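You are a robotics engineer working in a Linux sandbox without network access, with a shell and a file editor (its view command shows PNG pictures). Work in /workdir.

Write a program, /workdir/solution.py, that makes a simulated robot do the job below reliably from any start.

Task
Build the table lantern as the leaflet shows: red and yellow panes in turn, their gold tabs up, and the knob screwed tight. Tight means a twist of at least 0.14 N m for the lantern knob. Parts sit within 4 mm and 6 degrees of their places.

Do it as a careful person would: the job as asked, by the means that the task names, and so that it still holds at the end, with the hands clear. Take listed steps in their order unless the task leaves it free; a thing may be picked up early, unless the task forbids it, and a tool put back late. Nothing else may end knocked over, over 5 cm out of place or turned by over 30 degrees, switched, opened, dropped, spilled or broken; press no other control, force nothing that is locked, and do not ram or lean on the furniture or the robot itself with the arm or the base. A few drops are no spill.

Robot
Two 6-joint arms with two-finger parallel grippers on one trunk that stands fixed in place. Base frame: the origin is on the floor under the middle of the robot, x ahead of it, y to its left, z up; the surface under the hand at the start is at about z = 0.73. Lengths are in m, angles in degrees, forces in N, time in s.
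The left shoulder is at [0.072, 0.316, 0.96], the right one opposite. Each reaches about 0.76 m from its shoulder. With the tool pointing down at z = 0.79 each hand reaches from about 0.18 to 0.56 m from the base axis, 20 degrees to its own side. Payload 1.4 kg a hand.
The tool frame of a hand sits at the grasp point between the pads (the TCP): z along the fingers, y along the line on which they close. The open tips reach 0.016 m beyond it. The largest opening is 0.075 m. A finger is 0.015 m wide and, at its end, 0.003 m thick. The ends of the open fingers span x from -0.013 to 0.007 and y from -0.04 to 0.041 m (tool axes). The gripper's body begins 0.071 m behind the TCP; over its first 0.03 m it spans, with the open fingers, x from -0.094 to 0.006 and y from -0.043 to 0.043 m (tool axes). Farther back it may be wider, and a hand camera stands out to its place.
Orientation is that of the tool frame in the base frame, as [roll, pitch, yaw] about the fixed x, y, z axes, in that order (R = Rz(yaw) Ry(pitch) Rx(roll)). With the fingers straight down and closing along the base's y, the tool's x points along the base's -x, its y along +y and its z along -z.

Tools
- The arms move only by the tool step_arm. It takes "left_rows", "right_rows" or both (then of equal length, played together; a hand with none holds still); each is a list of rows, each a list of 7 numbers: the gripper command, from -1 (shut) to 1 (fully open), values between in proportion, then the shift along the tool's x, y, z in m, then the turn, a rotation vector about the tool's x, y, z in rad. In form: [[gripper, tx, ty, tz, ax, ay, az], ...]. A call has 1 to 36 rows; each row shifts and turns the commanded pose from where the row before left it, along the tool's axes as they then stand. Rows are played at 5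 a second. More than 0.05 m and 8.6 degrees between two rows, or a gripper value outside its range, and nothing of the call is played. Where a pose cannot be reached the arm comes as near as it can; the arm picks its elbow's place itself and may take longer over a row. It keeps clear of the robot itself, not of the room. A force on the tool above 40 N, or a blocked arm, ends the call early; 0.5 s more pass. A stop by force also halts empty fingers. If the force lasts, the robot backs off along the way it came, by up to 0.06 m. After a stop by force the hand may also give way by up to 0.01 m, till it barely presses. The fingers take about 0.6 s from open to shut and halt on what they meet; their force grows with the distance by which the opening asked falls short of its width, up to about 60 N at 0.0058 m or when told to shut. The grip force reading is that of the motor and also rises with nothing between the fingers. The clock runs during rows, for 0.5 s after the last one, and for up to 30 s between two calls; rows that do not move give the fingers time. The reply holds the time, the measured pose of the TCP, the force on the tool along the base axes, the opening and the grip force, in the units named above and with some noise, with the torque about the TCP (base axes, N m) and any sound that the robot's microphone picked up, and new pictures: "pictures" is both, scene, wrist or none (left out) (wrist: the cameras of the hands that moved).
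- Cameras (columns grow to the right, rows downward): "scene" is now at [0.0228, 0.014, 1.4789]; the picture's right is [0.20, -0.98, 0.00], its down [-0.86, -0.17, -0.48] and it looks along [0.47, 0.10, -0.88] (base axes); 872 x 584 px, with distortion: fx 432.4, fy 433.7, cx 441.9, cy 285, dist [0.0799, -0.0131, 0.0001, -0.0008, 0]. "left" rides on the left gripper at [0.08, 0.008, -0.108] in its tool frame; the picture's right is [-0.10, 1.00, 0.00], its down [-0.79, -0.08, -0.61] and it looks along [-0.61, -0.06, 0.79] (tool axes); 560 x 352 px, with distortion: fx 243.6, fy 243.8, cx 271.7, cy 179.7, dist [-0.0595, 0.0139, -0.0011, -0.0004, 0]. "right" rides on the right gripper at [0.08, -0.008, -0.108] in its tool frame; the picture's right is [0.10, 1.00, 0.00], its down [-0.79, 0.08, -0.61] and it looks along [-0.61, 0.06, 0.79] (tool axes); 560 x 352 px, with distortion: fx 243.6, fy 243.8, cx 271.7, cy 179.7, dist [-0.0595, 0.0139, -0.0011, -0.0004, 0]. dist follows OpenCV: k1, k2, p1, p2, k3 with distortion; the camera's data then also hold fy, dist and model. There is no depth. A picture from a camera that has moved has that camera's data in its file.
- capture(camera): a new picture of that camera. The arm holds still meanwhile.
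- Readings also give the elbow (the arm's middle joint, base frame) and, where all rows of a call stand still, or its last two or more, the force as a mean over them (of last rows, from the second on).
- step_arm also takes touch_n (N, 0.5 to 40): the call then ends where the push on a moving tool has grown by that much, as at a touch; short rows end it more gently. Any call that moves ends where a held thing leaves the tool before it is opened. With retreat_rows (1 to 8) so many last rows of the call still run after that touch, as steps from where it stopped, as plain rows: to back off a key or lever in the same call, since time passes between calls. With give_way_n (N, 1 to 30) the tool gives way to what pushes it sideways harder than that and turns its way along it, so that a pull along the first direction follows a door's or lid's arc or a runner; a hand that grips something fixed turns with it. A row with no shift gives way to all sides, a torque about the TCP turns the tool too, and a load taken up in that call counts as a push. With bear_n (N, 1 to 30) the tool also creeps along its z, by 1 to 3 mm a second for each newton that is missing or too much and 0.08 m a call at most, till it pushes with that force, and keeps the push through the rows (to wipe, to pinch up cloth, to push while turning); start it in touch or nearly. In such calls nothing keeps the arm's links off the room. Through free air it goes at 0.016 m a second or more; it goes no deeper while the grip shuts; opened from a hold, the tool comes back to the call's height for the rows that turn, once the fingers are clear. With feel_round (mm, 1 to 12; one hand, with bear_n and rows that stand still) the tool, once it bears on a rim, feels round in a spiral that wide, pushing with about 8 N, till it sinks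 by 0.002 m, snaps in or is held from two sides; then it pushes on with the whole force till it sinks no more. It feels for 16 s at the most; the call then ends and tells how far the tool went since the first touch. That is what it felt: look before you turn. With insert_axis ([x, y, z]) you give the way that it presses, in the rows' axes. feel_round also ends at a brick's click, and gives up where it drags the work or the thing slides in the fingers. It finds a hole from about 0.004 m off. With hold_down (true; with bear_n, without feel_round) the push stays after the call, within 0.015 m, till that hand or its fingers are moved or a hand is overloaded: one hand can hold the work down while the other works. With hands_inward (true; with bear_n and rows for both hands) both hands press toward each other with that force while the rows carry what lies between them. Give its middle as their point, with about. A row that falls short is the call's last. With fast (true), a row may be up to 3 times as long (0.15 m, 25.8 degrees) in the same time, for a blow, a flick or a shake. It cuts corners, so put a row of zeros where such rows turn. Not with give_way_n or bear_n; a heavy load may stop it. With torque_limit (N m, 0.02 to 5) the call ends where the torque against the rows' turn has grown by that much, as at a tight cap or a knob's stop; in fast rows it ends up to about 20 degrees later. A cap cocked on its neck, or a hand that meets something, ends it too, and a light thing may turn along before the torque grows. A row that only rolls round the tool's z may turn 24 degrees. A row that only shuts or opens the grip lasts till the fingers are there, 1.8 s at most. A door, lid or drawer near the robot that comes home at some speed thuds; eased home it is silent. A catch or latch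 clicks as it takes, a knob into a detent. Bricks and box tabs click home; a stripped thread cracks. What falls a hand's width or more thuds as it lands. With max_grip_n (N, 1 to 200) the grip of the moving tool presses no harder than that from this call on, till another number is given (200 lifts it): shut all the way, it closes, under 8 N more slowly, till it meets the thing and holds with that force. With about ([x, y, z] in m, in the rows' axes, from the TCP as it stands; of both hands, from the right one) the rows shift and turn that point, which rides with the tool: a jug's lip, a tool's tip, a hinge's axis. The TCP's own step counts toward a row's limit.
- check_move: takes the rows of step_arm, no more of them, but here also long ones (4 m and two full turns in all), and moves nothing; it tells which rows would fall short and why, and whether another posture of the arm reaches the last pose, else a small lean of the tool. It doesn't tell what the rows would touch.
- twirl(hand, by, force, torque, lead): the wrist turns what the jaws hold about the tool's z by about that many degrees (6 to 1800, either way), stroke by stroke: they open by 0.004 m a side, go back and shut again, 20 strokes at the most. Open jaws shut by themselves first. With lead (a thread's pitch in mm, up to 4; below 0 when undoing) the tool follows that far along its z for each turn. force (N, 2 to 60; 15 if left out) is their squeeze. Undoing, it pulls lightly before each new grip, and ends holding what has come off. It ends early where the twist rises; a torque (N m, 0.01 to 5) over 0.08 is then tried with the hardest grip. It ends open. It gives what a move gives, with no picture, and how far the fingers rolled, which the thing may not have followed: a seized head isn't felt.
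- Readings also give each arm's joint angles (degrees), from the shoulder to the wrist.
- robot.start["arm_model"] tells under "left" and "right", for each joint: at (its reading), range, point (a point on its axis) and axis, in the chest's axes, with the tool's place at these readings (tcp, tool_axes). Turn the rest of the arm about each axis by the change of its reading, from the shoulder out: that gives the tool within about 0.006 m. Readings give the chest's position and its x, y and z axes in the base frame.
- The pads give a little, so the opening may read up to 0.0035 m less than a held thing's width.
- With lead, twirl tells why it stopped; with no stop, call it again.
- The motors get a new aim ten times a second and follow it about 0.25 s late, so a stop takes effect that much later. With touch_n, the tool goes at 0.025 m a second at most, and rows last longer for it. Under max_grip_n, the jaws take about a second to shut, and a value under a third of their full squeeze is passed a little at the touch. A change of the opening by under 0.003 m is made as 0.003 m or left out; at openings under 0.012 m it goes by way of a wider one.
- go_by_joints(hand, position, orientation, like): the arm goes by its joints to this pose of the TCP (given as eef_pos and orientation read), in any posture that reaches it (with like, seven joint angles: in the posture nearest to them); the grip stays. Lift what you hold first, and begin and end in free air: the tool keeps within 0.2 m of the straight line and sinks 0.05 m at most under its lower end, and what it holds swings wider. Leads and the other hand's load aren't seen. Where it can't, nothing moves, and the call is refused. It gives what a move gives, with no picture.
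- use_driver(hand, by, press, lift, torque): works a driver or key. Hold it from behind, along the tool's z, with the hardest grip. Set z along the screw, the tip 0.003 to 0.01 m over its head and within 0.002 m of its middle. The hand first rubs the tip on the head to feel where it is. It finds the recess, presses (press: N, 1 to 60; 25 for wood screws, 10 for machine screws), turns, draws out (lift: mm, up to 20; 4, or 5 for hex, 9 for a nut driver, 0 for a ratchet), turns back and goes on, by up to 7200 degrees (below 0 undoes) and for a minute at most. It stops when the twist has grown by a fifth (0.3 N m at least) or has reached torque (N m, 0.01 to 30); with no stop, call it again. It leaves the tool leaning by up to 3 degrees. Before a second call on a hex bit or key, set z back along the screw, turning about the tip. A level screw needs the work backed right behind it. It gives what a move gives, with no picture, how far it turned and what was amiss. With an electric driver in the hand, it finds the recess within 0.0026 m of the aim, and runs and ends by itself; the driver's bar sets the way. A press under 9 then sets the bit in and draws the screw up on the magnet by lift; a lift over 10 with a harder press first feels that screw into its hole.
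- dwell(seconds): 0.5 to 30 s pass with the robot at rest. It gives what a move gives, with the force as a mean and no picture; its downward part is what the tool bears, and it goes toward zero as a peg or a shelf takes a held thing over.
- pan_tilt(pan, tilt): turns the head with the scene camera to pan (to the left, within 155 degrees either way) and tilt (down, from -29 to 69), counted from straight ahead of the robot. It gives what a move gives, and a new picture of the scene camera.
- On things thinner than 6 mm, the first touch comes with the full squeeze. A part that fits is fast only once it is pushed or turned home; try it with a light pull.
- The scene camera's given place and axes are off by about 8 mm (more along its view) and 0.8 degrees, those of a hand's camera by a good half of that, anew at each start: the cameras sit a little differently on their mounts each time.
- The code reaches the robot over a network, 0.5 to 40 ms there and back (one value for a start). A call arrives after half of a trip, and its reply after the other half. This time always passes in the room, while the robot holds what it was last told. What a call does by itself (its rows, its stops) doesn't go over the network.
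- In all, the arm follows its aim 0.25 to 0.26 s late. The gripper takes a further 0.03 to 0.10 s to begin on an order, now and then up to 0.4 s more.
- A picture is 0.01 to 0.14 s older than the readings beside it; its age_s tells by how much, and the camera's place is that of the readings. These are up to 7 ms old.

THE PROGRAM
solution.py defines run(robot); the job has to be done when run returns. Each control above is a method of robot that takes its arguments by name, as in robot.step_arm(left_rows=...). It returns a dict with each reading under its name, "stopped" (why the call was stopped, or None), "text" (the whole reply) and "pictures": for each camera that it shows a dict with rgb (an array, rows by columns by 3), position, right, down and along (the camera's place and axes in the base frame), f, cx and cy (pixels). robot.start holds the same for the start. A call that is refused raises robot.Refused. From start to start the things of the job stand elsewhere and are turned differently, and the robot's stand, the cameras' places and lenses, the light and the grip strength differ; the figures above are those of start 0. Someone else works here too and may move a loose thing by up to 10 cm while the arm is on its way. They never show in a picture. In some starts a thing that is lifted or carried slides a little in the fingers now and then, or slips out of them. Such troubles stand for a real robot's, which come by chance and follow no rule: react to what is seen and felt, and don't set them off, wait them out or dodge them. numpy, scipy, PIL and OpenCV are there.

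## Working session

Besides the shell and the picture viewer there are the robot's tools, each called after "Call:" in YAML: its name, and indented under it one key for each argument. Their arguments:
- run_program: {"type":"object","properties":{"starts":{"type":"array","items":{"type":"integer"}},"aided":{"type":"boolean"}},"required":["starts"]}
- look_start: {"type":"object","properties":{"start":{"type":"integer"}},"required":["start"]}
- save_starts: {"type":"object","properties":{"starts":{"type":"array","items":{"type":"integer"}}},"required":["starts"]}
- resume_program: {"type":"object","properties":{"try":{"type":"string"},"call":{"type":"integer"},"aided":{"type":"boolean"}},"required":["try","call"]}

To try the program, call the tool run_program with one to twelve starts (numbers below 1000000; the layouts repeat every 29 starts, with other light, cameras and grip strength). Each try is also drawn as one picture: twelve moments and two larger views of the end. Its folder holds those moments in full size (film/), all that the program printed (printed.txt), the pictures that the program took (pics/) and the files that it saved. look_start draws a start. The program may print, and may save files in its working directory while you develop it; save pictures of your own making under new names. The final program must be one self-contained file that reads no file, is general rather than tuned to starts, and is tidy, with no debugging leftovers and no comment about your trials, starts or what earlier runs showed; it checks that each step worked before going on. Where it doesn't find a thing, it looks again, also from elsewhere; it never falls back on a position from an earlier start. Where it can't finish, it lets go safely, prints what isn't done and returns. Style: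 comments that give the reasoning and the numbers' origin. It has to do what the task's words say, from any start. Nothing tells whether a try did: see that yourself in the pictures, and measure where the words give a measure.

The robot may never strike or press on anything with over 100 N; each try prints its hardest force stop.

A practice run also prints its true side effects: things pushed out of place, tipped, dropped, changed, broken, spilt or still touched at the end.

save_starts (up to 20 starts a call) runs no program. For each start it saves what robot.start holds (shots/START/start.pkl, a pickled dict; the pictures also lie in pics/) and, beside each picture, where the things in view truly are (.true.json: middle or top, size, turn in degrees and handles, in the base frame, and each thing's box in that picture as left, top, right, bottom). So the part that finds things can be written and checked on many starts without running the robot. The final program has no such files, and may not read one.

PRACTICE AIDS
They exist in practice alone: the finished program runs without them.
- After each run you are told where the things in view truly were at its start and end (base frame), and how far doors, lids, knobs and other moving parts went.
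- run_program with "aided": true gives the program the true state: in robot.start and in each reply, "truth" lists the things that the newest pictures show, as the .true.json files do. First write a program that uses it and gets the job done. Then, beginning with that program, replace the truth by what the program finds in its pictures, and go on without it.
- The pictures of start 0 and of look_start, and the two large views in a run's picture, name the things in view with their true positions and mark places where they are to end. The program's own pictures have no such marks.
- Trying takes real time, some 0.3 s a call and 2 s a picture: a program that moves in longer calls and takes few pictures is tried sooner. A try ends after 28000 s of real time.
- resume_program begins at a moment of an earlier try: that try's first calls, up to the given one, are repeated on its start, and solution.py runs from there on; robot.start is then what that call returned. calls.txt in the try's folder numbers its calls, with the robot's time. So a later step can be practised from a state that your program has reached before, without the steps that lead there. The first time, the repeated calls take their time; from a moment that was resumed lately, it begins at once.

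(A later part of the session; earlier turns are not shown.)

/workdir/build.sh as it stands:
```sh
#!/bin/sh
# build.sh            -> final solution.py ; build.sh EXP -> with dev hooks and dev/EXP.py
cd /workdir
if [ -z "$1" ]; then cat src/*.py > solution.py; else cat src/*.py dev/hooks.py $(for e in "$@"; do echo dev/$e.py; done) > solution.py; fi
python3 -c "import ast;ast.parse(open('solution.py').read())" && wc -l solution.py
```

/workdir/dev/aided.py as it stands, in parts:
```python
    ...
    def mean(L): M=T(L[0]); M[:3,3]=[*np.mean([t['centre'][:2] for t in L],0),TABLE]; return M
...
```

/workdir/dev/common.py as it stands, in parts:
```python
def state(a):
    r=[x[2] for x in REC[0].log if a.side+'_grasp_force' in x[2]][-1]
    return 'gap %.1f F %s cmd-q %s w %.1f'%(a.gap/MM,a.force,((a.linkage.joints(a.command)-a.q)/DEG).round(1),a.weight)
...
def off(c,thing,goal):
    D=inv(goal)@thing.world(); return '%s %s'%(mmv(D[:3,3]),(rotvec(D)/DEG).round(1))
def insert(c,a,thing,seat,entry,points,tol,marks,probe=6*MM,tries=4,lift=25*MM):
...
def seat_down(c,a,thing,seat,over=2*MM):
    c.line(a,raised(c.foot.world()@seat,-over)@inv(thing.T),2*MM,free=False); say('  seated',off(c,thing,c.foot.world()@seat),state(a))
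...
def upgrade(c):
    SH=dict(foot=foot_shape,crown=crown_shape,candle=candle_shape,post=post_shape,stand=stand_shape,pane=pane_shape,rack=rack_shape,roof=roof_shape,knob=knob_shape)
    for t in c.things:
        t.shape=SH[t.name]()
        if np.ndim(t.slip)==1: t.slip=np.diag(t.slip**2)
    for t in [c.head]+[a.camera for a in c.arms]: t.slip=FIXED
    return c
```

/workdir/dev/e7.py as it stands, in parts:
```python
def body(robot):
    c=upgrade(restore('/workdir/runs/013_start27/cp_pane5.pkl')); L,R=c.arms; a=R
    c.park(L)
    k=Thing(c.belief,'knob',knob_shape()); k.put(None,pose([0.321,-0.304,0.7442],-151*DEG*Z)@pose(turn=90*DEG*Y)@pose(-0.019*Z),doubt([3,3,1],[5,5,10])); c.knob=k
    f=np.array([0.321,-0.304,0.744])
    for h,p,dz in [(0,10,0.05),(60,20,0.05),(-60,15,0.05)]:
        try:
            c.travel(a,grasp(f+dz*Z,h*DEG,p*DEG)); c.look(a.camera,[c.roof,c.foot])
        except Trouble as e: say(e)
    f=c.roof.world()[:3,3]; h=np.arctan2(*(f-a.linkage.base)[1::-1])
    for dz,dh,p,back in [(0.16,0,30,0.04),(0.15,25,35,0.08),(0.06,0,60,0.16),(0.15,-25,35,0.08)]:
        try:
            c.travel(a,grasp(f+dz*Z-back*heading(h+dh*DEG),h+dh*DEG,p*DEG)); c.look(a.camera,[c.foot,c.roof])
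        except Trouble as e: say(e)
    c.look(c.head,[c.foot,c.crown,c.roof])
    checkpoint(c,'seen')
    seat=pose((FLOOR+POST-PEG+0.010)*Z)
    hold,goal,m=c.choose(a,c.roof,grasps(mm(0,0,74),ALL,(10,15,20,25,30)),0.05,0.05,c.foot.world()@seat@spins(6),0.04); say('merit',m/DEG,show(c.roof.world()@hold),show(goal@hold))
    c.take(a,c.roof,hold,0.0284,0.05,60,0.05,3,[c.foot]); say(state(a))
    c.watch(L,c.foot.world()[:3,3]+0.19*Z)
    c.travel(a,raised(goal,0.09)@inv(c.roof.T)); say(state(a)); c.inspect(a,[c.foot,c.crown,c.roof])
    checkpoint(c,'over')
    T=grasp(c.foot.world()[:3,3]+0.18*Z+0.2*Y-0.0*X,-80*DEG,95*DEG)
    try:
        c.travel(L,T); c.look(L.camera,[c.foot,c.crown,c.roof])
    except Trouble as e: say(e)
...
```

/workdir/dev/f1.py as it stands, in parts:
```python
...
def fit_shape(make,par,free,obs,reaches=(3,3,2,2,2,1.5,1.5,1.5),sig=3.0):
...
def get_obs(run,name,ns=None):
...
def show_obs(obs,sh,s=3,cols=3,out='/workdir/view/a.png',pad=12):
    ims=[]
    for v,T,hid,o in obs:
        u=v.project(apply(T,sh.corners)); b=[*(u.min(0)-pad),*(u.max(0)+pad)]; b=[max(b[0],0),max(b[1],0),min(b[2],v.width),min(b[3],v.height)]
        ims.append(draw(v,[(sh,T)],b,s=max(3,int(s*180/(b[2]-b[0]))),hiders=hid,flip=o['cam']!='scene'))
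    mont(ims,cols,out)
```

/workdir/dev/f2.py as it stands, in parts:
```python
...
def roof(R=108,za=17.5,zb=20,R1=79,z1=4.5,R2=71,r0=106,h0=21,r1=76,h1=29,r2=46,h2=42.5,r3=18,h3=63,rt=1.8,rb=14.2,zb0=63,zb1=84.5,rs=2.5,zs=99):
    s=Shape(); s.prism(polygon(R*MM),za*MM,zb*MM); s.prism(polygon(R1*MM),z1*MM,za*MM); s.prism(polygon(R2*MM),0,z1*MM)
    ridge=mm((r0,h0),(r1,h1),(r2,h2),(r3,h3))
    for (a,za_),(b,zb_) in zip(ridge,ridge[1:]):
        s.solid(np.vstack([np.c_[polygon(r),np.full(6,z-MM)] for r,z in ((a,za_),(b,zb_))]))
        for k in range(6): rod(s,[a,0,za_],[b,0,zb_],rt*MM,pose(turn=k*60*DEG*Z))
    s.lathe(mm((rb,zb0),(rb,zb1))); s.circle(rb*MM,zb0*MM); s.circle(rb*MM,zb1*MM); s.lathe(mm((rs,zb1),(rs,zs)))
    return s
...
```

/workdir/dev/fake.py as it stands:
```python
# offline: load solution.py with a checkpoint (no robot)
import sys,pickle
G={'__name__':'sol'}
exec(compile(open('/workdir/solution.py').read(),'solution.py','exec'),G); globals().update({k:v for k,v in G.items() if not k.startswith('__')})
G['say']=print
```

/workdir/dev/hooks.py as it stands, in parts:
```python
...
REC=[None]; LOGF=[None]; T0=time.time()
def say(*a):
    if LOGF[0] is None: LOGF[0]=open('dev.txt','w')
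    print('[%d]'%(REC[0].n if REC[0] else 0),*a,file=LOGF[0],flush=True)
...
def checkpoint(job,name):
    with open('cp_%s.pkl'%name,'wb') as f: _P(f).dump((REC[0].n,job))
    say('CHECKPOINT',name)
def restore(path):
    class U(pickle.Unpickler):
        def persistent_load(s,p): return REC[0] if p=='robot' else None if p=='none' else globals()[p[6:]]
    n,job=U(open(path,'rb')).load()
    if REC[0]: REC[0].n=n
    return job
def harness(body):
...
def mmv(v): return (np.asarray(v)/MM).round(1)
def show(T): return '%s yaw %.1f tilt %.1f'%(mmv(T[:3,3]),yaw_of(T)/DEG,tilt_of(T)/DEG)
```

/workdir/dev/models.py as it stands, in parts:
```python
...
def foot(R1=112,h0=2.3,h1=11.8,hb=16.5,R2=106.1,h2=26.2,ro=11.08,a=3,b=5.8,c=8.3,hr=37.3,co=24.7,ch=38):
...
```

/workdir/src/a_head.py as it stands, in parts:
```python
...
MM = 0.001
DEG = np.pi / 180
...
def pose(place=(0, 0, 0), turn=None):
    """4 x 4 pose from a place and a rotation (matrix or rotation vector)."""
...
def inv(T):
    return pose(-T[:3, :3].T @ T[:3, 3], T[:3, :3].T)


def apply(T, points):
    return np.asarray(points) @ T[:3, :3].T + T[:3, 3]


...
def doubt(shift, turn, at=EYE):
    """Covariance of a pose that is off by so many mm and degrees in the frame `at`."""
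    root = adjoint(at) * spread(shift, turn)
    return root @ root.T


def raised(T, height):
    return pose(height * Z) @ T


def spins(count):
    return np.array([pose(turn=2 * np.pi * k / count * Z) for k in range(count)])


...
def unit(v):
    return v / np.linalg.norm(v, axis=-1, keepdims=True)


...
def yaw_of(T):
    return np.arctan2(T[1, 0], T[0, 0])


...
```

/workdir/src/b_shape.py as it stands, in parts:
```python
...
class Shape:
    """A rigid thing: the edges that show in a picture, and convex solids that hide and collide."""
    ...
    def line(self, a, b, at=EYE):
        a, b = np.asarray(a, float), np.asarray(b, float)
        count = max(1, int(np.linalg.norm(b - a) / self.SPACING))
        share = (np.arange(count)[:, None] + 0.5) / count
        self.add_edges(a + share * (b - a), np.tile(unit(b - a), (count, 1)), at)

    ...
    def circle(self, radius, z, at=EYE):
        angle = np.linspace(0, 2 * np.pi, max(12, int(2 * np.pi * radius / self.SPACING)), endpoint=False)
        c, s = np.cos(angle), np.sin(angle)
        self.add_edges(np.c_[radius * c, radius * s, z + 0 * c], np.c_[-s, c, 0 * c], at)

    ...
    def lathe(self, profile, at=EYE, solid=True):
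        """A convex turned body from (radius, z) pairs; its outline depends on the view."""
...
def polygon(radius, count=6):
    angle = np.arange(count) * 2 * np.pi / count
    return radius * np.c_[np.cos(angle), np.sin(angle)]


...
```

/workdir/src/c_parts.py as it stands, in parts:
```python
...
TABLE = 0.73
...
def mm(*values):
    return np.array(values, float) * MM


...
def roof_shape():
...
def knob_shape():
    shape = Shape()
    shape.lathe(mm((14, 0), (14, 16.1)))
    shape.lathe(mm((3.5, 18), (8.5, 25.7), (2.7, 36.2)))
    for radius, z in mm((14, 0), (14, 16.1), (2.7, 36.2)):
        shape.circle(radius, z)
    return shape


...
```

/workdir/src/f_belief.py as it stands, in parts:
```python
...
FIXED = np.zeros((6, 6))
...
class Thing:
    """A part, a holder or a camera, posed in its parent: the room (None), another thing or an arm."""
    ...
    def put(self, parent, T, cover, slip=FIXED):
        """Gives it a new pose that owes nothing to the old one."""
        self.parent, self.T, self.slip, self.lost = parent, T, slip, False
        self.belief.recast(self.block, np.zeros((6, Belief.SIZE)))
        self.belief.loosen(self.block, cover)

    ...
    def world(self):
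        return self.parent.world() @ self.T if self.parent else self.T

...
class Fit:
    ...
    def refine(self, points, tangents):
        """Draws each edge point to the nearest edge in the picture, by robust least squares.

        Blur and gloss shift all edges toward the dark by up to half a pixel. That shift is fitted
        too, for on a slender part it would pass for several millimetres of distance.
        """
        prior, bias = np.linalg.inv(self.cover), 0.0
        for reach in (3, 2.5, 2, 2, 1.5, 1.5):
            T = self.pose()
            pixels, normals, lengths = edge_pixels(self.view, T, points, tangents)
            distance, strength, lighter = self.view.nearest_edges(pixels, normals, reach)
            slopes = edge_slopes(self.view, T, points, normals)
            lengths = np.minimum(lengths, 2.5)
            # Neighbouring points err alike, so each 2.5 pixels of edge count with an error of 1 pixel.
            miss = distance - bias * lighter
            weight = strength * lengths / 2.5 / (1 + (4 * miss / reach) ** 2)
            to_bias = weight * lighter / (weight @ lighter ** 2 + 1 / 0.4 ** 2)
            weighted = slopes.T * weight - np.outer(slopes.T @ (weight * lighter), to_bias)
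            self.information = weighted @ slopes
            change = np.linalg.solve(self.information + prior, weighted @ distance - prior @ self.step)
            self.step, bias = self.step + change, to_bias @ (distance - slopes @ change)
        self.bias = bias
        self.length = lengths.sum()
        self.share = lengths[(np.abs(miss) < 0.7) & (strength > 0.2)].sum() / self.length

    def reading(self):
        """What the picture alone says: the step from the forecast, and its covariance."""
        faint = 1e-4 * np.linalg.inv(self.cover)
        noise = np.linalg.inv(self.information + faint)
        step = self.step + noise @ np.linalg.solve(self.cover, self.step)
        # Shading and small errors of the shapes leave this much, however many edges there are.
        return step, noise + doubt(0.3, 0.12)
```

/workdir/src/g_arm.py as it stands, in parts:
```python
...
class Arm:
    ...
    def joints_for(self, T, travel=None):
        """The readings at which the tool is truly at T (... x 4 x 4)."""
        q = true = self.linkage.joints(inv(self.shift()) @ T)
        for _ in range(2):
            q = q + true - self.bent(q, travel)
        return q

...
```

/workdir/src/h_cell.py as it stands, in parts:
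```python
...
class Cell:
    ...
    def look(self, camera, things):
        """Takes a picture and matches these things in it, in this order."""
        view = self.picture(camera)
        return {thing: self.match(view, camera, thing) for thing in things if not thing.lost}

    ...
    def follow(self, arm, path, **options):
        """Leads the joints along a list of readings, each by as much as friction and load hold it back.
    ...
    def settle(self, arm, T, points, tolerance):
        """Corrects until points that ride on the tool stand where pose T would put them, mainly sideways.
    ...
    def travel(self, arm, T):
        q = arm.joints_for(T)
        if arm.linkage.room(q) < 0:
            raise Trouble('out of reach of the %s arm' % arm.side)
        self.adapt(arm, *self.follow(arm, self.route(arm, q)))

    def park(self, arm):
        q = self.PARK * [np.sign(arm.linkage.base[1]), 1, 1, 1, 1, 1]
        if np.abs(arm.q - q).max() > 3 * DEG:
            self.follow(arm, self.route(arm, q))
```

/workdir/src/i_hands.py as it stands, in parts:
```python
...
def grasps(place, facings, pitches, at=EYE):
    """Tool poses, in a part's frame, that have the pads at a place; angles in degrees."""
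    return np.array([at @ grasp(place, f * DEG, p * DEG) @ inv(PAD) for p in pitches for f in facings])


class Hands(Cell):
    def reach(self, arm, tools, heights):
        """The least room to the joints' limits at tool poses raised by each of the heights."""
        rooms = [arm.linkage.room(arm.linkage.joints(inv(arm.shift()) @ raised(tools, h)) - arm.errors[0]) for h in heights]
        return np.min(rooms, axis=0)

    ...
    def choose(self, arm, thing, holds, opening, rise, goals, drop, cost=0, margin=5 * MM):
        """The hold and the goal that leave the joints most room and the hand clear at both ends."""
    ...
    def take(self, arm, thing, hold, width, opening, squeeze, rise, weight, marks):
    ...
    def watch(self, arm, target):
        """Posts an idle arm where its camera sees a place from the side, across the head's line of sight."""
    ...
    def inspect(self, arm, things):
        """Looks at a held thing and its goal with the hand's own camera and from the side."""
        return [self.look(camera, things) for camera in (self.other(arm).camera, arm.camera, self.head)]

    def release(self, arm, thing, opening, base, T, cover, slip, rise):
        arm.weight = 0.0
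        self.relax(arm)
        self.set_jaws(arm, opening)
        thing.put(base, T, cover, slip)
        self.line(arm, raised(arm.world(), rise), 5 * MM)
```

```bash
cd /workdir && cat >> dev/common.py <<'E'
def do_roof(c,a):
    seat=pose(0.1585*Z)
    hold,goal,m=c.choose(a,c.roof,grasps(mm(0,0,79),ALL,(15,20,25,30,35,40)),0.05,0.05,c.foot.world()@seat@spins(6),0.05); say('merit',m/DEG,show(c.roof.world()@hold),show(goal@hold))
    c.take(a,c.roof,hold,0.030,0.05,60,0.05,2.5,[c.foot]); say(state(a))
    rel=inv(c.foot.world())@goal
    insert(c,a,c.roof,rel,0.014,np.c_[polygon(0.07),np.zeros(6)],1.2*MM,[c.foot,c.crown],probe=11*MM); seat_down(c,a,c.roof,rel)
    c.inspect(a,[c.foot,c.crown,c.roof]); say('roof',off(c,c.roof,c.foot.world()@rel))
    c.release(a,c.roof,0.05,c.foot,rel,doubt([1,1,.5],[.3,.3,1.5]),doubt([3,3,6],[3,3,2]),0.06); c.inspect(a,[c.foot,c.crown,c.roof]); say('roof',off(c,c.roof,c.foot.world()@rel))
def lying(place,alpha): return pose(place,alpha*Z)@pose(turn=np.c_[Z,-Y,X])@pose(-0.018*Z)
def stand_knob(c,a,spot):
    k=c.knob; B=range(45,61,5)
    holds=np.vstack([grasps(mm(0,0,11),[180],B),grasps(mm(0,0,11),[0],[-b for b in B])])
    tilt=13*DEG
    goals=pose(spot)@spins(24)@pose(mm(14,0,0),tilt*Y)@pose(mm(-14,0,0))
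    goals=pose(spot)@spins(24)@pose(mm(-14,0,0),-tilt*Y)@pose(mm(14,0,0))
    hold,goal,m=c.choose(a,k,holds,0.05,0.04,goals,0.03,margin=0.002); say('merit',m/DEG,show(k.world()@hold),show(goal@hold))
    c.take(a,k,hold,0.028,0.05,30,0.04,0.2,[c.foot]); say(state(a))
    c.travel(a,raised(goal,0.03)@inv(k.T)); c.look(a.camera,[c.foot,k]); c.look(c.head,[c.foot,k])
    c.line(a,raised(goal,0.001)@inv(k.T),3*MM,free=False); say(show(k.world()),state(a))
    c.release(a,k,0.05,None,pose([*k.world()[:2,3],TABLE]),doubt([3,3,.15],[.05,.05,0]),doubt([6,6,0],0),0.05); c.look(a.camera,[c.foot,k]); say(show(k.world()))
E
cat > dev/e9.py <<'E'
def body(robot):
    c=upgrade(restore('/workdir/runs/013_start27/cp_pane5.pkl')); L,R=c.arms; a=R
    c.roof.put(None,pose([0.583,-0.159,TABLE],-6*DEG*Z),doubt([2,2,.15],[.05,.05,1]),doubt([4,4,0],[0,0,3]))
    k=Thing(c.belief,'knob',knob_shape()); c.knob=k; c.things.append(k)
    k.put(None,lying([0.321,-0.304,0.744],-172*DEG),doubt([.2,3,3],[8,.5,0],pose(0.018*Z)),doubt([0,5,5],[15,0,0],pose(0.018*Z)))
    c.park(L); c.look(c.head,[c.foot,c.crown,c.roof,k])
    do_roof(c,a); checkpoint(c,'roof')
    stand_knob(c,a,[0.36,-0.25,TABLE]); checkpoint(c,'up')
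run=harness(body)
E
./build.sh aided common e9 && python3 - <<'E'
exec(open('dev/fake.py').read())
c=upgrade(restore('/workdir/runs/013_start27/cp_pane5.pkl')); L,R=c.arms; a=R
c.things.remove(c.roof)
k=Thing(c.belief,'knob',knob_shape()); c.knob=k; c.things.append(k)
B=range(45,61,5); holds=np.vstack([grasps(mm(0,0,11),[180],B),grasps(mm(0,0,11),[0],[-b for b in B])]); tilt=13*DEG
goals=pose([0.36,-0.25,TABLE])@spins(24)@pose(mm(-14,0,0),-tilt*Y)@pose(mm(14,0,0))
for P in ([0.321,-0.304,0.744],[0.35,-0.53,.744]):
  for al in range(-180,180,30):
    k.put(None,lying(P,al*DEG),FIXED)
    try:
        hold,goal,m=c.choose(a,k,holds,0.05,0.04,goals,0.03,margin=0.002); print(al,'merit',round(m/DEG),show(k.world()@hold),'|',show(goal@hold))
    except Trouble as e: print(al,e)
E
```

```text
1355 solution.py
-180 no way to handle the knob with the right arm
-150 merit 11 [ 323.1 -302.8  750.6] yaw -150.0 tilt 145.0 | [ 360.  -247.5  749.8] yaw -90.0 tilt 138.0
-120 merit 17 [ 321.7 -302.8  749.7] yaw -120.0 tilt 135.0 | [ 359.3 -248.8  750.7] yaw -60.0 tilt 148.0
-90 merit 16 [ 321.  -302.1  750.1] yaw 90.0 tilt 140.0 | [ 359.5 -251.9  750.3] yaw -105.0 tilt 143.0
-60 merit 15 [ 320.1 -302.4  750.1] yaw 120.0 tilt 140.0 | [ 359.5 -251.9  750.3] yaw -105.0 tilt 143.0
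-30 merit 14 [ 319.4 -303.1  750.1] yaw 150.0 tilt 140.0 | [ 358.3 -249.   750.3] yaw 150.0 tilt 143.0
0 merit 13 [ 319.1 -304.   750.1] yaw 180.0 tilt 140.0 | [ 359.5 -248.1  750.3] yaw 105.0 tilt 143.0
30 merit 14 [ 319.4 -304.9  750.1] yaw -150.0 tilt 140.0 | [ 358.3 -249.   750.3] yaw 150.0 tilt 143.0
60 merit 15 [ 320.1 -305.6  750.1] yaw -120.0 tilt 140.0 | [ 359.5 -251.9  750.3] yaw -105.0 tilt 143.0
90 merit 16 [ 321.  -305.9  750.1] yaw -90.0 tilt 140.0 | [ 359.5 -251.9  750.3] yaw -105.0 tilt 143.0
120 merit 16 [ 321.7 -305.2  749.7] yaw 120.0 tilt 135.0 | [ 359.3 -248.8  750.7] yaw -60.0 tilt 148.0
150 merit 11 [ 323.1 -305.2  750.6] yaw 150.0 tilt 145.0 | [ 360.  -247.5  749.8] yaw -90.0 tilt 138.0
-180 merit 18 [ 351.3 -530.   749.7] yaw -180.0 tilt 135.0 | [ 360.  -251.4  750.7] yaw 90.0 tilt 148.0
-150 merit 18 [ 351.2 -529.3  749.7] yaw -150.0 tilt 135.0 | [ 359.6 -248.6  750.7] yaw -75.0 tilt 148.0
-120 merit 15 [ 350.9 -528.4  750.1] yaw 60.0 tilt 140.0 | [ 359.5 -251.9  750.3] yaw -105.0 tilt 143.0
-90 merit 10 [ 350.  -527.   750.9] yaw 90.0 tilt 150.0 | [ 357.9 -252.1  749.3] yaw -135.0 tilt 133.0
-60 merit -4 [ 348.5 -527.4  750.9] yaw 120.0 tilt 150.0 | [ 359.2 -247.1  749.3] yaw 105.0 tilt 133.0
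-30 no way to handle the knob with the right arm
0 merit 5 [ 347.  -530.   750.9] yaw 180.0 tilt 150.0 | [ 357.4 -248.5  749.3] yaw 150.0 tilt 133.0
30 merit 14 [ 348.4 -530.9  750.1] yaw -150.0 tilt 140.0 | [ 358.6 -251.4  750.3] yaw -135.0 tilt 143.0
60 merit 16 [ 349.3 -531.2  749.7] yaw 60.0 tilt 135.0 | [ 360.  -248.6  750.7] yaw -90.0 tilt 148.0
90 merit 18 [ 350.  -531.3  749.7] yaw 90.0 tilt 135.0 | [ 360.  -251.4  750.7] yaw 90.0 tilt 148.0
120 merit 17 [ 350.7 -531.2  749.7] yaw 120.0 tilt 135.0 | [ 360.  -248.6  750.7] yaw -90.0 tilt 148.0
150 merit 17 [ 351.2 -530.7  749.7] yaw 150.0 tilt 135.0 | [ 360.  -248.6  750.7] yaw -90.0 tilt 148.0
```

```bash
cd /workdir && cat >> dev/common.py <<'E'
def turn_knob(c,a,spot):
    k=c.knob; B=range(75,91,5)
    holds=np.vstack([grasps(mm(0,0,10),[180],B),grasps(mm(0,0,10),[0],[-b for b in B])])
    out=np.arctan2(*(spot-a.linkage.base)[1::-1])
    goals=np.array([lying([*spot[:2],TABLE+0.014],out+d*DEG) for d in (-100,-90,-80,80,90,100)])
    hold,goal,m=c.choose(a,k,holds,0.05,0.03,goals,0.03,margin=0.002); say('merit',m/DEG,show(k.world()@hold),show(goal@hold))
    c.take(a,k,hold,0.028,0.05,30,0.03,0.2,[c.foot]); say(state(a))
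    c.travel(a,raised(goal,0.03)@inv(k.T)); c.look(a.camera,[c.foot,k])
    c.line(a,raised(goal,0.0)@inv(k.T),3*MM,free=False); say(show(k.world()),state(a))
    W=k.world()
    c.release(a,k,0.05,None,lying([*apply(W,mm(0,0,18))[:2],TABLE+0.014],np.arctan2(W[1,2],W[0,2])),doubt([.2,3,3],[8,.5,0],pose(0.018*Z)),doubt([0,5,5],[15,0,0],pose(0.018*Z)),0.05); c.look(a.camera,[c.foot,k]); say(show(k.world()))
E
sed -i 's/    stand_knob(c,a,\[0.36,-0.25,TABLE\])/    turn_knob(c,a,np.array([0.38,-0.27,TABLE])); stand_knob(c,a,[0.42,-0.25,TABLE])/' dev/e9.py && ./build.sh aided common e9
```

```text
1366 solution.py
```

Call:
resume_program:
  try: "013_start27"
  call: 455
  aided: true

```text
start 27: the program ran to its end; ended at 932 s after 68 calls; force stops 0; side effects: none; picture: runs/017_start27/film.png
truly, at the start (base frame, m): lantern foot middle [0.399, 0.136, 0.75], turned -92.0 degrees; battery candle middle [0.544, 0.077, 0.777], turned 3.0 degrees; lantern post middle [0.305, 0.367, 0.82], turned -163.0 degrees; lantern post middle [0.358, 0.383, 0.82], turned -163.0 degrees; lantern post middle [0.41, 0.4, 0.82], turned -163.0 degrees; lantern post middle [0.321, 0.315, 0.82], turned -163.0 degrees; lantern post middle [0.374, 0.332, 0.82], turned -163.0 degrees; lantern post middle [0.426, 0.348, 0.82], turned -163.0 degrees; fish pane middle [0.336, 0.507, 0.82], turned -94.0 degrees; blossom pane middle [0.384, 0.504, 0.82], turned -94.0 degrees; fish pane middle [0.483, 0.497, 0.82], turned -94.0 degrees; blossom pane middle [0.436, 0.5, 0.82], turned -94.0 degrees; fish pane middle [0.533, 0.494, 0.82], turned -94.0 degrees; blossom pane middle [0.583, 0.491, 0.82], turned -94.0 degrees; crown frame middle [0.34, -0.144, 0.736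], turned -71.0 degrees; lantern roof middle [0.583, -0.159, 0.779], turned -6.0 degrees
truly, at the end (base frame, m): lantern foot middle [0.351, 0.059, 0.75], turned -72.0 degrees; battery candle middle [0.352, 0.059, 0.803], turned -88.0 degrees; lantern post middle [0.434, 0.041, 0.827], turned 79.0 degrees; lantern post middle [0.408, 0.122, 0.827], turned -133.0 degrees; lantern post middle [0.325, 0.14, 0.827], turned 120.0 degrees; lantern post middle [0.377, -0.022, 0.827], turned -133.0 degrees; lantern post middle [0.294, -0.005, 0.827], turned 154.0 degrees; lantern post middle [0.268, 0.076, 0.827], turned 168.0 degrees; blossom pane middle [0.365, 0.131, 0.832], turned 168.0 degrees; fish pane middle [0.334, -0.013, 0.832], turned 168.0 degrees; blossom pane middle [0.281, 0.037, 0.832], turned 108.0 degrees; fish pane middle [0.297, 0.109, 0.832], turned -132.0 degrees; blossom pane middle [0.405, 0.008, 0.832], turned -132.0 degrees; crown frame middle [0.351, 0.059, 0.891], turned -72.0 degrees; lantern roof middle [0.35, 0.058, 0.938], turned 48.0 degrees; lantern knob middle [0.418, -0.25, 0.748], turned -134.0 degrees
```

```bash
cd /workdir && cut -c1-170 runs/017_start27/dev.txt | grep -v "see .* foot\|see .* crown"
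```

```text
[457]    see scene roof True share 0.77 len 643 b 0.07 step [-0.4 -0.4 -0.  -0.   0.   0.2] sd [2.2 2.2 0.3 0.1 0.1 1. ]
[457]    see scene knob True share 0.94 len 90 b -0.08 step [-0.   0.9  1.5  0.9 -0.  -0. ] sd [0.4 4.  3.2 8.  0.5 0. ]
[457] merit 16.841862660774012 [ 578.8 -158.8  815.9] yaw 174.2 tilt 150.0 [347.3  55.7 974.5] yaw -132.1 tilt 150.0
[460]    see right roof True share 0.84 len 1044 b -0.40 step [-1.8 -2.2 -1.6 -0.2  0.2  0.1] sd [1.8 2.3 1.7 0.4 0.4 0.4]
[462]    see right roof True share 0.83 len 1166 b -0.33 step [-0.  -0.6 -0.6 -0.  -0.  -0.1] sd [0.8 0.9 0.7 0.2 0.2 0.2]
[466] gap 28.8 F [ 0.6 -0.3 -4.7] cmd-q [-0.1 -2.1 -0.6 -0.7  0.2  0. ] w 2.8
[470]    see left roof True share 0.70 len 992 b -0.05 step [-2.4 -0.4 -1.7 -0.7  0.7  0.4] sd [2.5 2.2 1.2 1.  1.5 1. ]
[471]    see right roof True share 0.76 len 1200 b -0.61 step [ 0.8  1.1  0.7  0.8 -0.7 -0.1] sd [0.8 1.  0.7 0.3 0.3 0.3]
[472]    see scene roof True share 0.78 len 774 b 0.10 step [-1.4  2.6  3.9  1.2  1.2 -0.3] sd [0.6 0.6 0.5 0.2 0.2 0.2]
[474]    see left roof True share 0.77 len 1034 b -0.12 step [ 2.1 -2.2 -3.4 -0.7 -0.9 -0.1] sd [1.2 1.1 1.3 0.7 0.5 0.3]
[475]    see right roof True share 0.71 len 1200 b -0.73 step [-0.5 -0.6 -0.7 -0.2 -0.3  0.2] sd [0.6 0.6 0.6 0.3 0.2 0.2]
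[476]    see scene roof True share 0.84 len 686 b -0.00 step [ 1.2 -0.2 -1.3 -0.1 -0.7 -0.7] sd [0.5 0.5 0.5 0.2 0.1 0.1]
[478]   above [ 0.5 -0.3  1.9] [-0.4 -1.4 -0.1]
[479]   probe [ 1.4  0.1 -8.3] [ 0.1 -0.4  0.1] gap 28.8 F [-0.6 -0.2 -0.3] cmd-q [-0.3  0.2 -0.1 -1.4 -0.4 -0.2] w 2.5
[480]   seated [ 1.1 -0.2 -0.5] [-0.  -0.3  0. ] gap 28.8 F [ 0.2 -0.5  0. ] cmd-q [-0.1  0.1 -0.1 -1.4  0.4  0.4] w 2.5
[481]    see left roof True share 0.74 len 1014 b -0.01 step [-1.2  0.8  0.8  0.3  0.5  0.2] sd [1.1 1.  1.5 0.7 0.6 0.3]
[482]    see right roof True share 0.71 len 1198 b -0.64 step [-0.5 -0.5  0.3 -0.2 -0.1  0.6] sd [0.6 0.5 0.6 0.2 0.2 0.2]
[483]    see scene roof True share 0.75 len 683 b 0.07 step [ 1.3  0.1 -0.7 -0.  -0.1 -0.6] sd [0.7 0.6 0.7 0.2 0.2 0.2]
[483] roof [0.9 0.3 0.1] [0.1 0.1 0.1]
[487]    see left roof True share 0.74 len 1084 b -0.03 step [-0.6  0.2 -0.8  0.   0.1  0.1] sd [1.1 1.1 0.6 0.3 0.3 1.5]
[488]    see right roof True share 0.65 len 1091 b -0.70 step [-0.5  0.2 -0.6 -0.  -0.  -0. ] sd [1.1 1.1 0.8 0.2 0.2 0.3]
[489]    see scene roof True share 0.81 len 1016 b 0.08 step [-1.9 -0.2  5.6 -1.   0.7 -0.1] sd [0.5 0.5 0.4 0.1 0.1 0.2]
[489] roof [-2.4 -0.1  5. ] [-1.1  0.6 -0. ]
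[489] CHECKPOINT roof
[489] merit 18.627449810925537 [ 327.5 -302.4  752. ] yaw -171.0 tilt 180.0 [ 379.3 -262.   752. ] yaw -84.6 tilt 180.0
[492]    see right knob True share 0.71 len 192 b -0.25 step [-0.1 -0.6 -0.1 -0.3  0.  -0. ] sd [0.6 1.1 1.  2.6 0.5 0.1]
[494]    see right knob True share 0.71 len 209 b -0.35 step [-0.3  0.1 -0.1 -0.   0.  -0. ] sd [0.6 0.5 0.6 0.9 0.5 0.1]
[498] gap 27.2 F [-1.3  0.1 -3.6] cmd-q [-0.1 -0.9 -0.3  0.1 -0.  -0.1] w -0.2
[500]    see right knob True share 0.79 len 141 b -0.36 step [-0.4  0.4 -0.3  0.1  0.6 -0. ] sd [0.8 1.1 0.8 1.2 1.6 1. ]
[501] [ 375.8 -253.1  743.2] yaw -7.4 tilt 90.1 gap 27.2 F [ 0.4 -0.2  3.1] cmd-q [-0.   0.8  0.3 -0.8 -0.2  0.3] w 0.0
[505]    see right knob True share 0.71 len 196 b -0.39 step [-0.4  5.4 -2.  -0.8 -0.  -0.1] sd [0.7 4.2 3.3 8.  0.6 0.2]
[505] [ 371.6 -251.8  744. ] yaw 95.0 tilt 90.0
[505] merit 15.496495726553063 [ 372.9 -267.9  750.1] yaw 94.7 tilt 140.0 [ 418.3 -251.   750.3] yaw -150.0 tilt 143.0
[509]    see right knob True share 0.61 len 174 b -0.01 step [-0.2  0.4  0.6  0.2  0.1 -0. ] sd [0.9 1.6 1.6 1.  0.6 0.3]
[511]    see right knob True share 0.56 len 184 b 0.01 step [-0.   0.1  0.1  0.2  0.1 -0. ] sd [0.8 0.7 0.5 0.8 0.5 0.3]
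[515] gap 26.5 F [ 2.  -1.4 -2. ] cmd-q [-0.  -0.6  0.1  0.2  0.  -0.1] w -0.1
[517]    see right knob True share 0.66 len 150 b -0.28 step [-1.9 -0.5  0.8  0.4  4.   0.1] sd [1.  1.2 0.7 1.2 1.6 1. ]
[519] [ 421.5 -248.8  734.9] yaw -149.8 tilt 12.8 gap 26.5 F [-2.6 -1.5 -0.7] cmd-q [-0.1  0.9 -0.5 -0.9  0.1 -0.1] w 0.7
[523]    see right knob True share 0.79 len 214 b -0.24 step [-3.8 -1.7 -0.2  0.   0.  -0.1] sd [3.2 3.1 0.5 0.1 0.1 0.2]
[523] [ 418.3 -250.3  730. ] yaw -0.0 tilt 0.0
[523] CHECKPOINT up
[523] END real 147 s, cpu 17 s
```

```bash
cd /workdir
S=3 python3 dev/ov.py 017 489 && python3 - <<'E'
import sys; sys.path.insert(0,'/workdir/dev')
from f1 import *
obs=get_obs('017','roof',(489,472,487,488)); 
show_obs(obs,roof_shape(),s=4,cols=2)
k=get_obs('017','knob',(494,500,511,517,523)); show_obs(k,knob_shape(),s=2,cols=5,out='/workdir/view/b.png')
i=cv2.imread('/workdir/view/a.png'); print(i.shape)
E
```

```text
(1104, 1992, 3)
```

View /workdir/view/a.png

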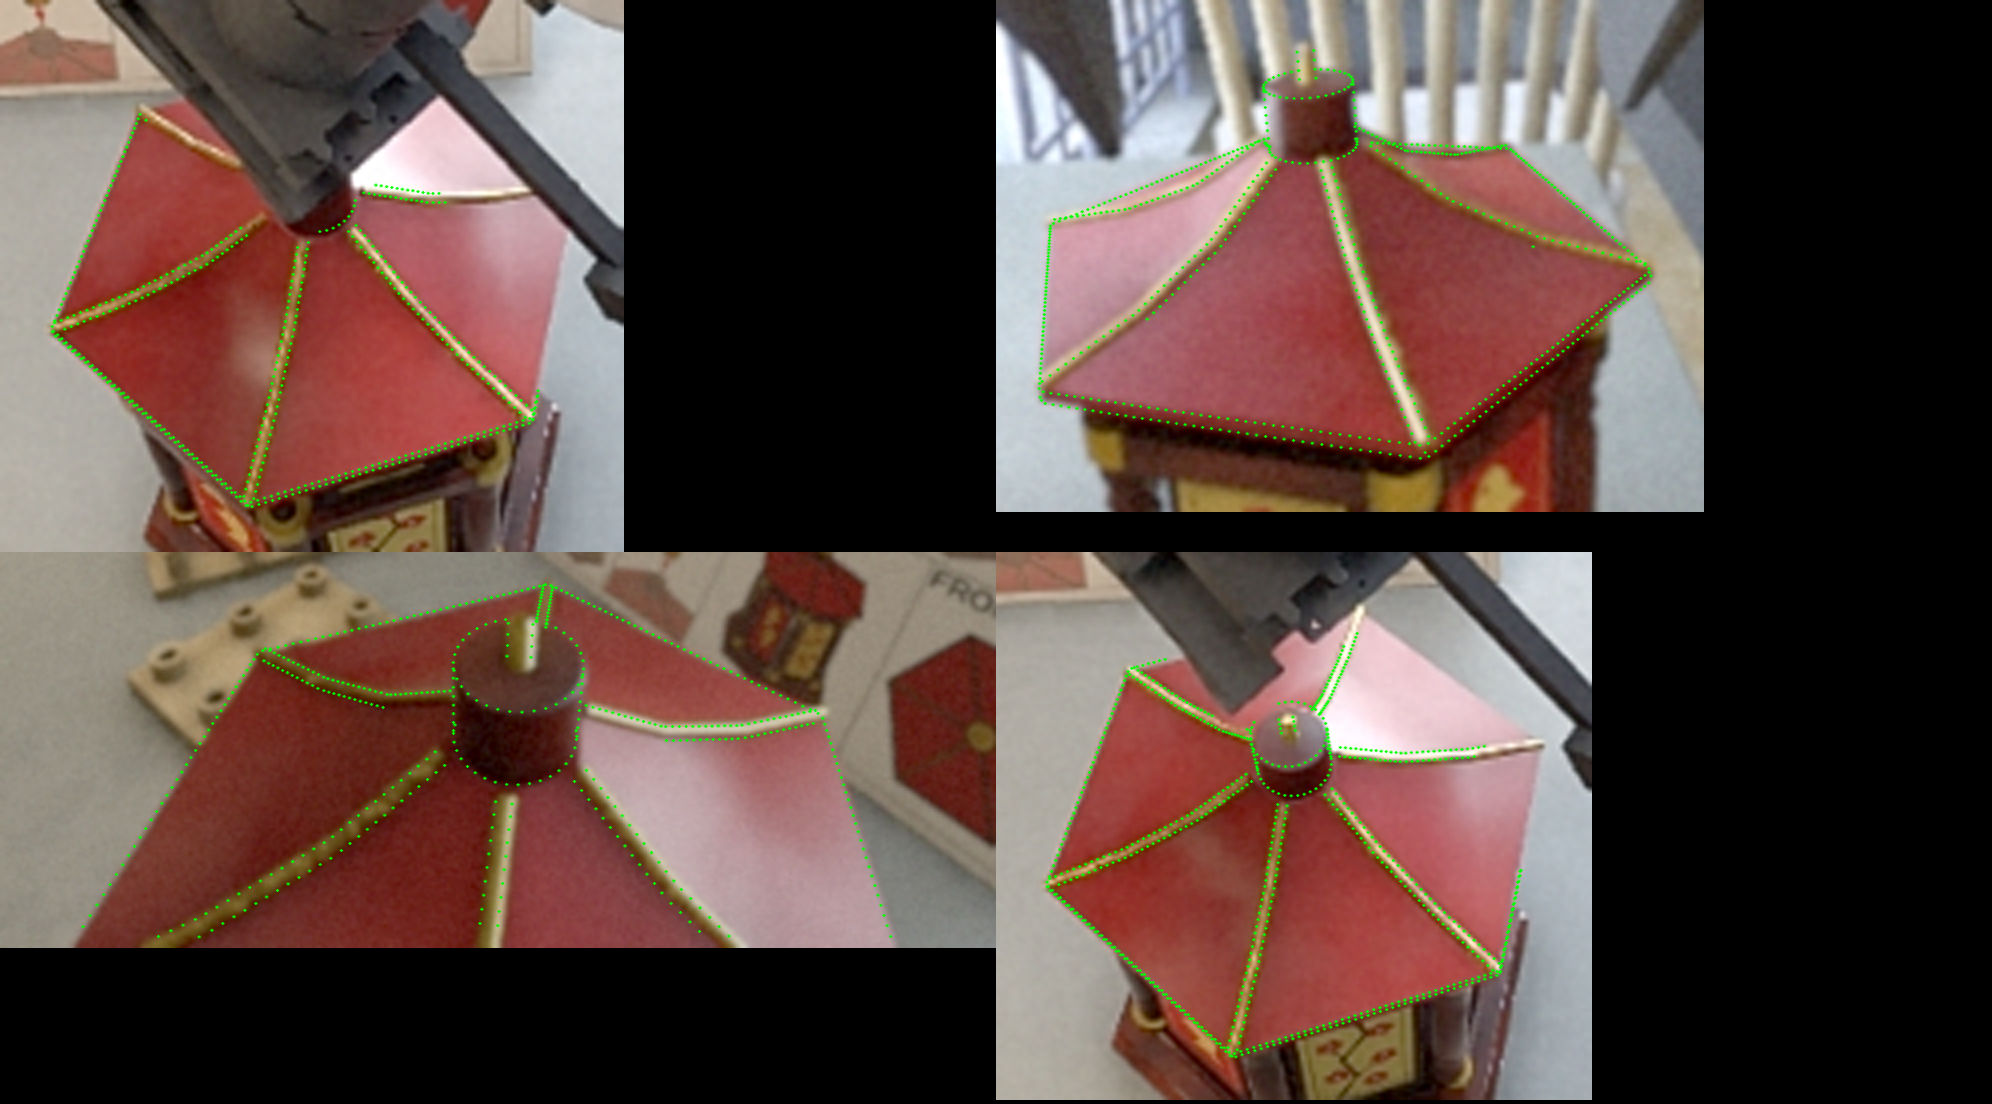

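View /workdir/view/b.png

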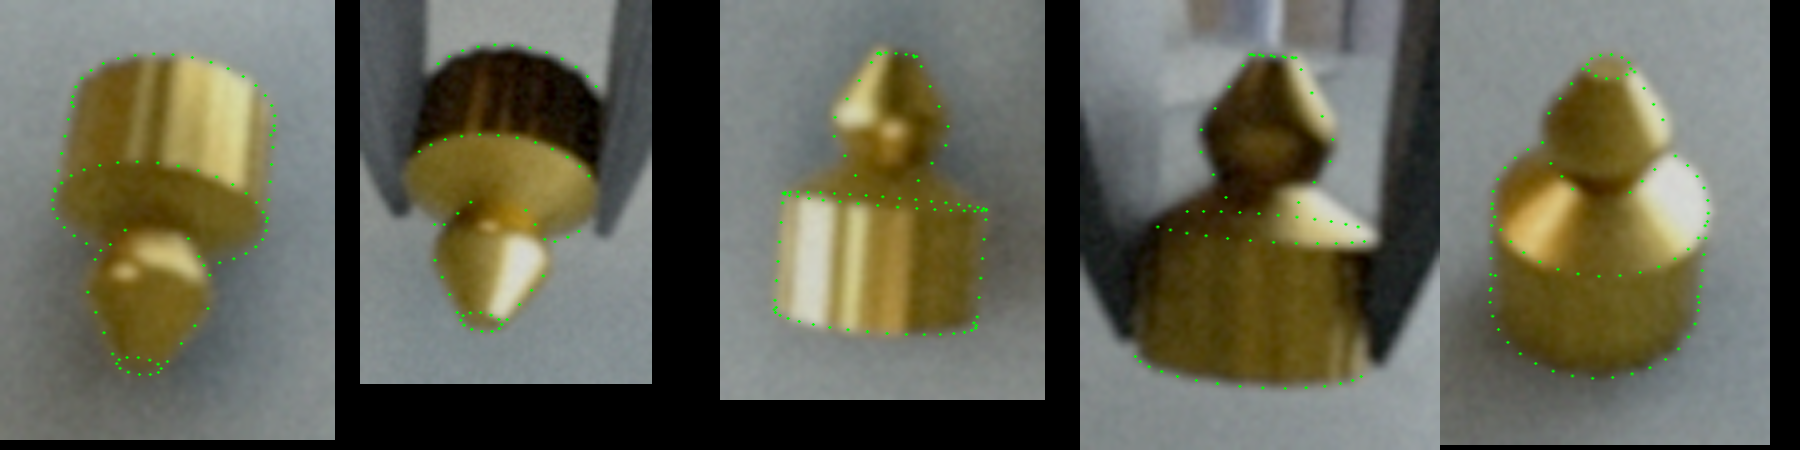

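```bash
cd /workdir && python3 - <<'E'
import sys; sys.path.insert(0,'/workdir/dev')
from f1 import *
import inspect
def knob(r=14,h=16,rn=5.5,zn=21,rf=8.5,zf=26.5,rt=2.7,zt=36):
    s=Shape(); s.lathe(mm((r,0),(r,h),(rn,zn))); s.circle(r*MM,0); s.circle(r*MM,h*MM)
    s.lathe(mm((rn,zn),(rf,zf),(rt,zt))); s.circle(rt*MM,zt*MM)
    return s
par={k:v.default for k,v in inspect.signature(knob).parameters.items()}
obs=[o for o in get_obs('017','knob') if o[3]['cam']!='scene']
par=fit_shape(knob,par,[k for k in par if k not in('r',)],obs,(2,2,2,1.5,1.5,1.5,1.5))
E
```

```text
{'r': 14.0, 'h': 15.93, 'rn': 5.69, 'zn': 21.38, 'rf': 8.27, 'zf': 27.2, 'rt': 2.63, 'zt': 36.64} [0.89 0.84 0.87 0.8  0.75 0.73 0.78 0.83]
```

```bash
cd /workdir && python3 - <<'E'
s=open('src/c_parts.py').read()
s=s.replace('''    shape.lathe(mm((14, 0), (14, 16.1)))
    shape.lathe(mm((3.5, 18), (8.5, 25.7), (2.7, 36.2)))
    for radius, z in mm((14, 0), (14, 16.1), (2.7, 36.2)):''','''    shape.lathe(mm((14, 0), (14, 16), (5.7, 21.4)))
    shape.lathe(mm((5.7, 21.4), (8.3, 27.2), (2.6, 36.5)))
    for radius, z in mm((14, 0), (14, 16), (2.6, 36.5)):''')
open('src/c_parts.py','w').write(s)
s=open('src/f_belief.py').read()
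s=s.replace('''        self.bias = bias
''','''        self.bias = bias
        self.seen = points[strength > 0.2]
''')
s=s.replace('''        # Shading and small errors of the shapes leave this much, however many edges there are.
        return step, noise + doubt(0.3, 0.12)''','''        # Shading and small errors of the shapes leave an outline off by 0.3 mm and 0.3 pixels, however
        # long it is. That tells most on the distance and the tilt, which are judged by its size.
        middle = self.seen.mean(axis=0)
        sight = middle - inv(self.pose())[:3, 3]
        size = np.linalg.norm(np.cross(self.seen - middle, unit(sight)), axis=1).mean()
        error = np.hypot(0.3 * MM, 0.3 * np.linalg.norm(sight) / self.view.focal[0])
        depth = np.r_[sight * error / size, 0, 0, 0]
        return step, noise + np.outer(depth, depth) + doubt(0.3, 0.6 * error / size / DEG, pose(middle))''')
open('src/f_belief.py','w').write(s)
E
cat >> dev/common.py <<'E'
def arc(c,a,centre,angle,drop=0.0):
    T0=a.world(); n=int(abs(angle)/(6*DEG))+1
    poses=np.array([pose(centre-drop*s*Z,s*angle*Z)@pose(-centre)@T0 for s in np.arange(n+1)/n])
    return list(a.joints_for(poses[1:],np.sign(np.diff(a.joints_for(poses),axis=0))))
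def wrench(a):
    r=[x[2] for x in REC[0].log if a.side+'_grasp_force' in x[2]][-1]
    return 'tq %s gripF %s'%(r[a.side+'_wrist_torque'],r[a.side+'_grasp_force'])
E
cat > dev/e10.py <<'E'
def body(robot):
    c=upgrade(restore('/workdir/runs/017_start27/cp_up.pkl')); L,R=c.arms; a=R; k=c.knob
    c.roof.put(c.foot,pose(0.1585*Z,yaw_of(c.roof.T)*Z),doubt([1,1,.5],[.3,.3,1.5]),doubt([3,3,6],[3,3,2]))
    stud=lambda: c.roof.world()@pose(0.099*Z)
    out=np.arctan2(*(stud()[:3,3]-a.linkage.base)[1::-1]); P=35; S=55
    holds=grasps(mm(0,0,11.5),ALL,[P])
    takes=k.world()@holds; hold=holds[np.argmax(c.reach(a,takes,(0,0.05)))]
    c.take(a,k,hold,0.028,0.05,20,0.05,0.2,[c.foot]); say(state(a),wrench(a))
    # goal: tool facing out+S
    want=grasps(mm(0,0,11.5),[out/DEG+S],[P])[0]@inv(hold)
    tool=lambda h: pose(stud()[:3,3]+h*Z)@want@inv(k.T)
    say('q',a.joints_for(tool(0))/DEG)
    c.watch(L,stud()[:3,3]-0.03*Z)
    c.travel(a,tool(0.02)); c.inspect(a,[c.crown,c.roof,k])
    c.line(a,tool(0.006),4*MM); c.inspect(a,[c.crown,c.roof,k])
    c.settle(a,tool(0.003),apply(k.T,O),0.5*MM); say('above',off(c,k,stud()@want)); c.inspect(a,[c.roof,k]); say('above',off(c,k,stud()@want))
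    checkpoint(c,'above')
    for h in (-0.003,-0.007):
        c.line(a,tool(h),2*MM,free=False); say('probe',h,off(c,k,stud()@want),state(a),wrench(a)); c.inspect(a,[c.roof,k]); say('   ',off(c,k,stud()@want))
    checkpoint(c,'on')
    for n in range(4):
        c.follow(a,arc(c,a,stud()[:3,3],-27*DEG,0.001)); say('turn',mmv((inv(stud())@k.world())[:3,3]),state(a),wrench(a))
    c.inspect(a,[c.roof,k]); say('   ',mmv((inv(stud())@k.world())[:3,3]))
    checkpoint(c,'turned')
run=harness(body)
E
./build.sh aided common e10
```

```text
1396 solution.py
```

Call:
resume_program:
  try: "017_start27"
  call: 523
  aided: true

```text
start 27: the program ran to its end; ended at 989 s after 44 calls; force stops 0; side effects: ln knob is still touched; picture: runs/018_start27/film.png
truly, at the start (base frame, m): lantern foot middle [0.399, 0.136, 0.75], turned -92.0 degrees; battery candle middle [0.544, 0.077, 0.777], turned 3.0 degrees; lantern post middle [0.305, 0.367, 0.82], turned -163.0 degrees; lantern post middle [0.358, 0.383, 0.82], turned -163.0 degrees; lantern post middle [0.41, 0.4, 0.82], turned -163.0 degrees; lantern post middle [0.321, 0.315, 0.82], turned -163.0 degrees; lantern post middle [0.374, 0.332, 0.82], turned -163.0 degrees; lantern post middle [0.426, 0.348, 0.82], turned -163.0 degrees; fish pane middle [0.336, 0.507, 0.82], turned -94.0 degrees; blossom pane middle [0.384, 0.504, 0.82], turned -94.0 degrees; fish pane middle [0.483, 0.497, 0.82], turned -94.0 degrees; blossom pane middle [0.436, 0.5, 0.82], turned -94.0 degrees; fish pane middle [0.533, 0.494, 0.82], turned -94.0 degrees; blossom pane middle [0.583, 0.491, 0.82], turned -94.0 degrees; crown frame middle [0.34, -0.144, 0.736], turned -71.0 degrees; lantern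 roof middle [0.583, -0.159, 0.779], turned -6.0 degrees
truly, at the end (base frame, m): lantern foot middle [0.351, 0.059, 0.75], turned -72.0 degrees; lantern post middle [0.325, 0.14, 0.827], turned 120.0 degrees; lantern post middle [0.294, -0.005, 0.827], turned 154.0 degrees; lantern post middle [0.268, 0.076, 0.827], turned 168.0 degrees; blossom pane middle [0.281, 0.037, 0.832], turned 108.0 degrees; fish pane middle [0.297, 0.109, 0.832], turned -132.0 degrees; crown frame middle [0.351, 0.059, 0.891], turned -72.0 degrees; lantern roof middle [0.35, 0.058, 0.938], turned 48.0 degrees; lantern knob middle [0.354, 0.058, 1.011], turned -105.0 degrees; post holder middle [0.366, 0.357, 0.746], turned -73.0 degrees; lantern leaflet middle [0.7, 0.176, 0.863], turned -87.0 degrees; pane rack middle [0.46, 0.499, 0.75], turned -94.0 degrees
```

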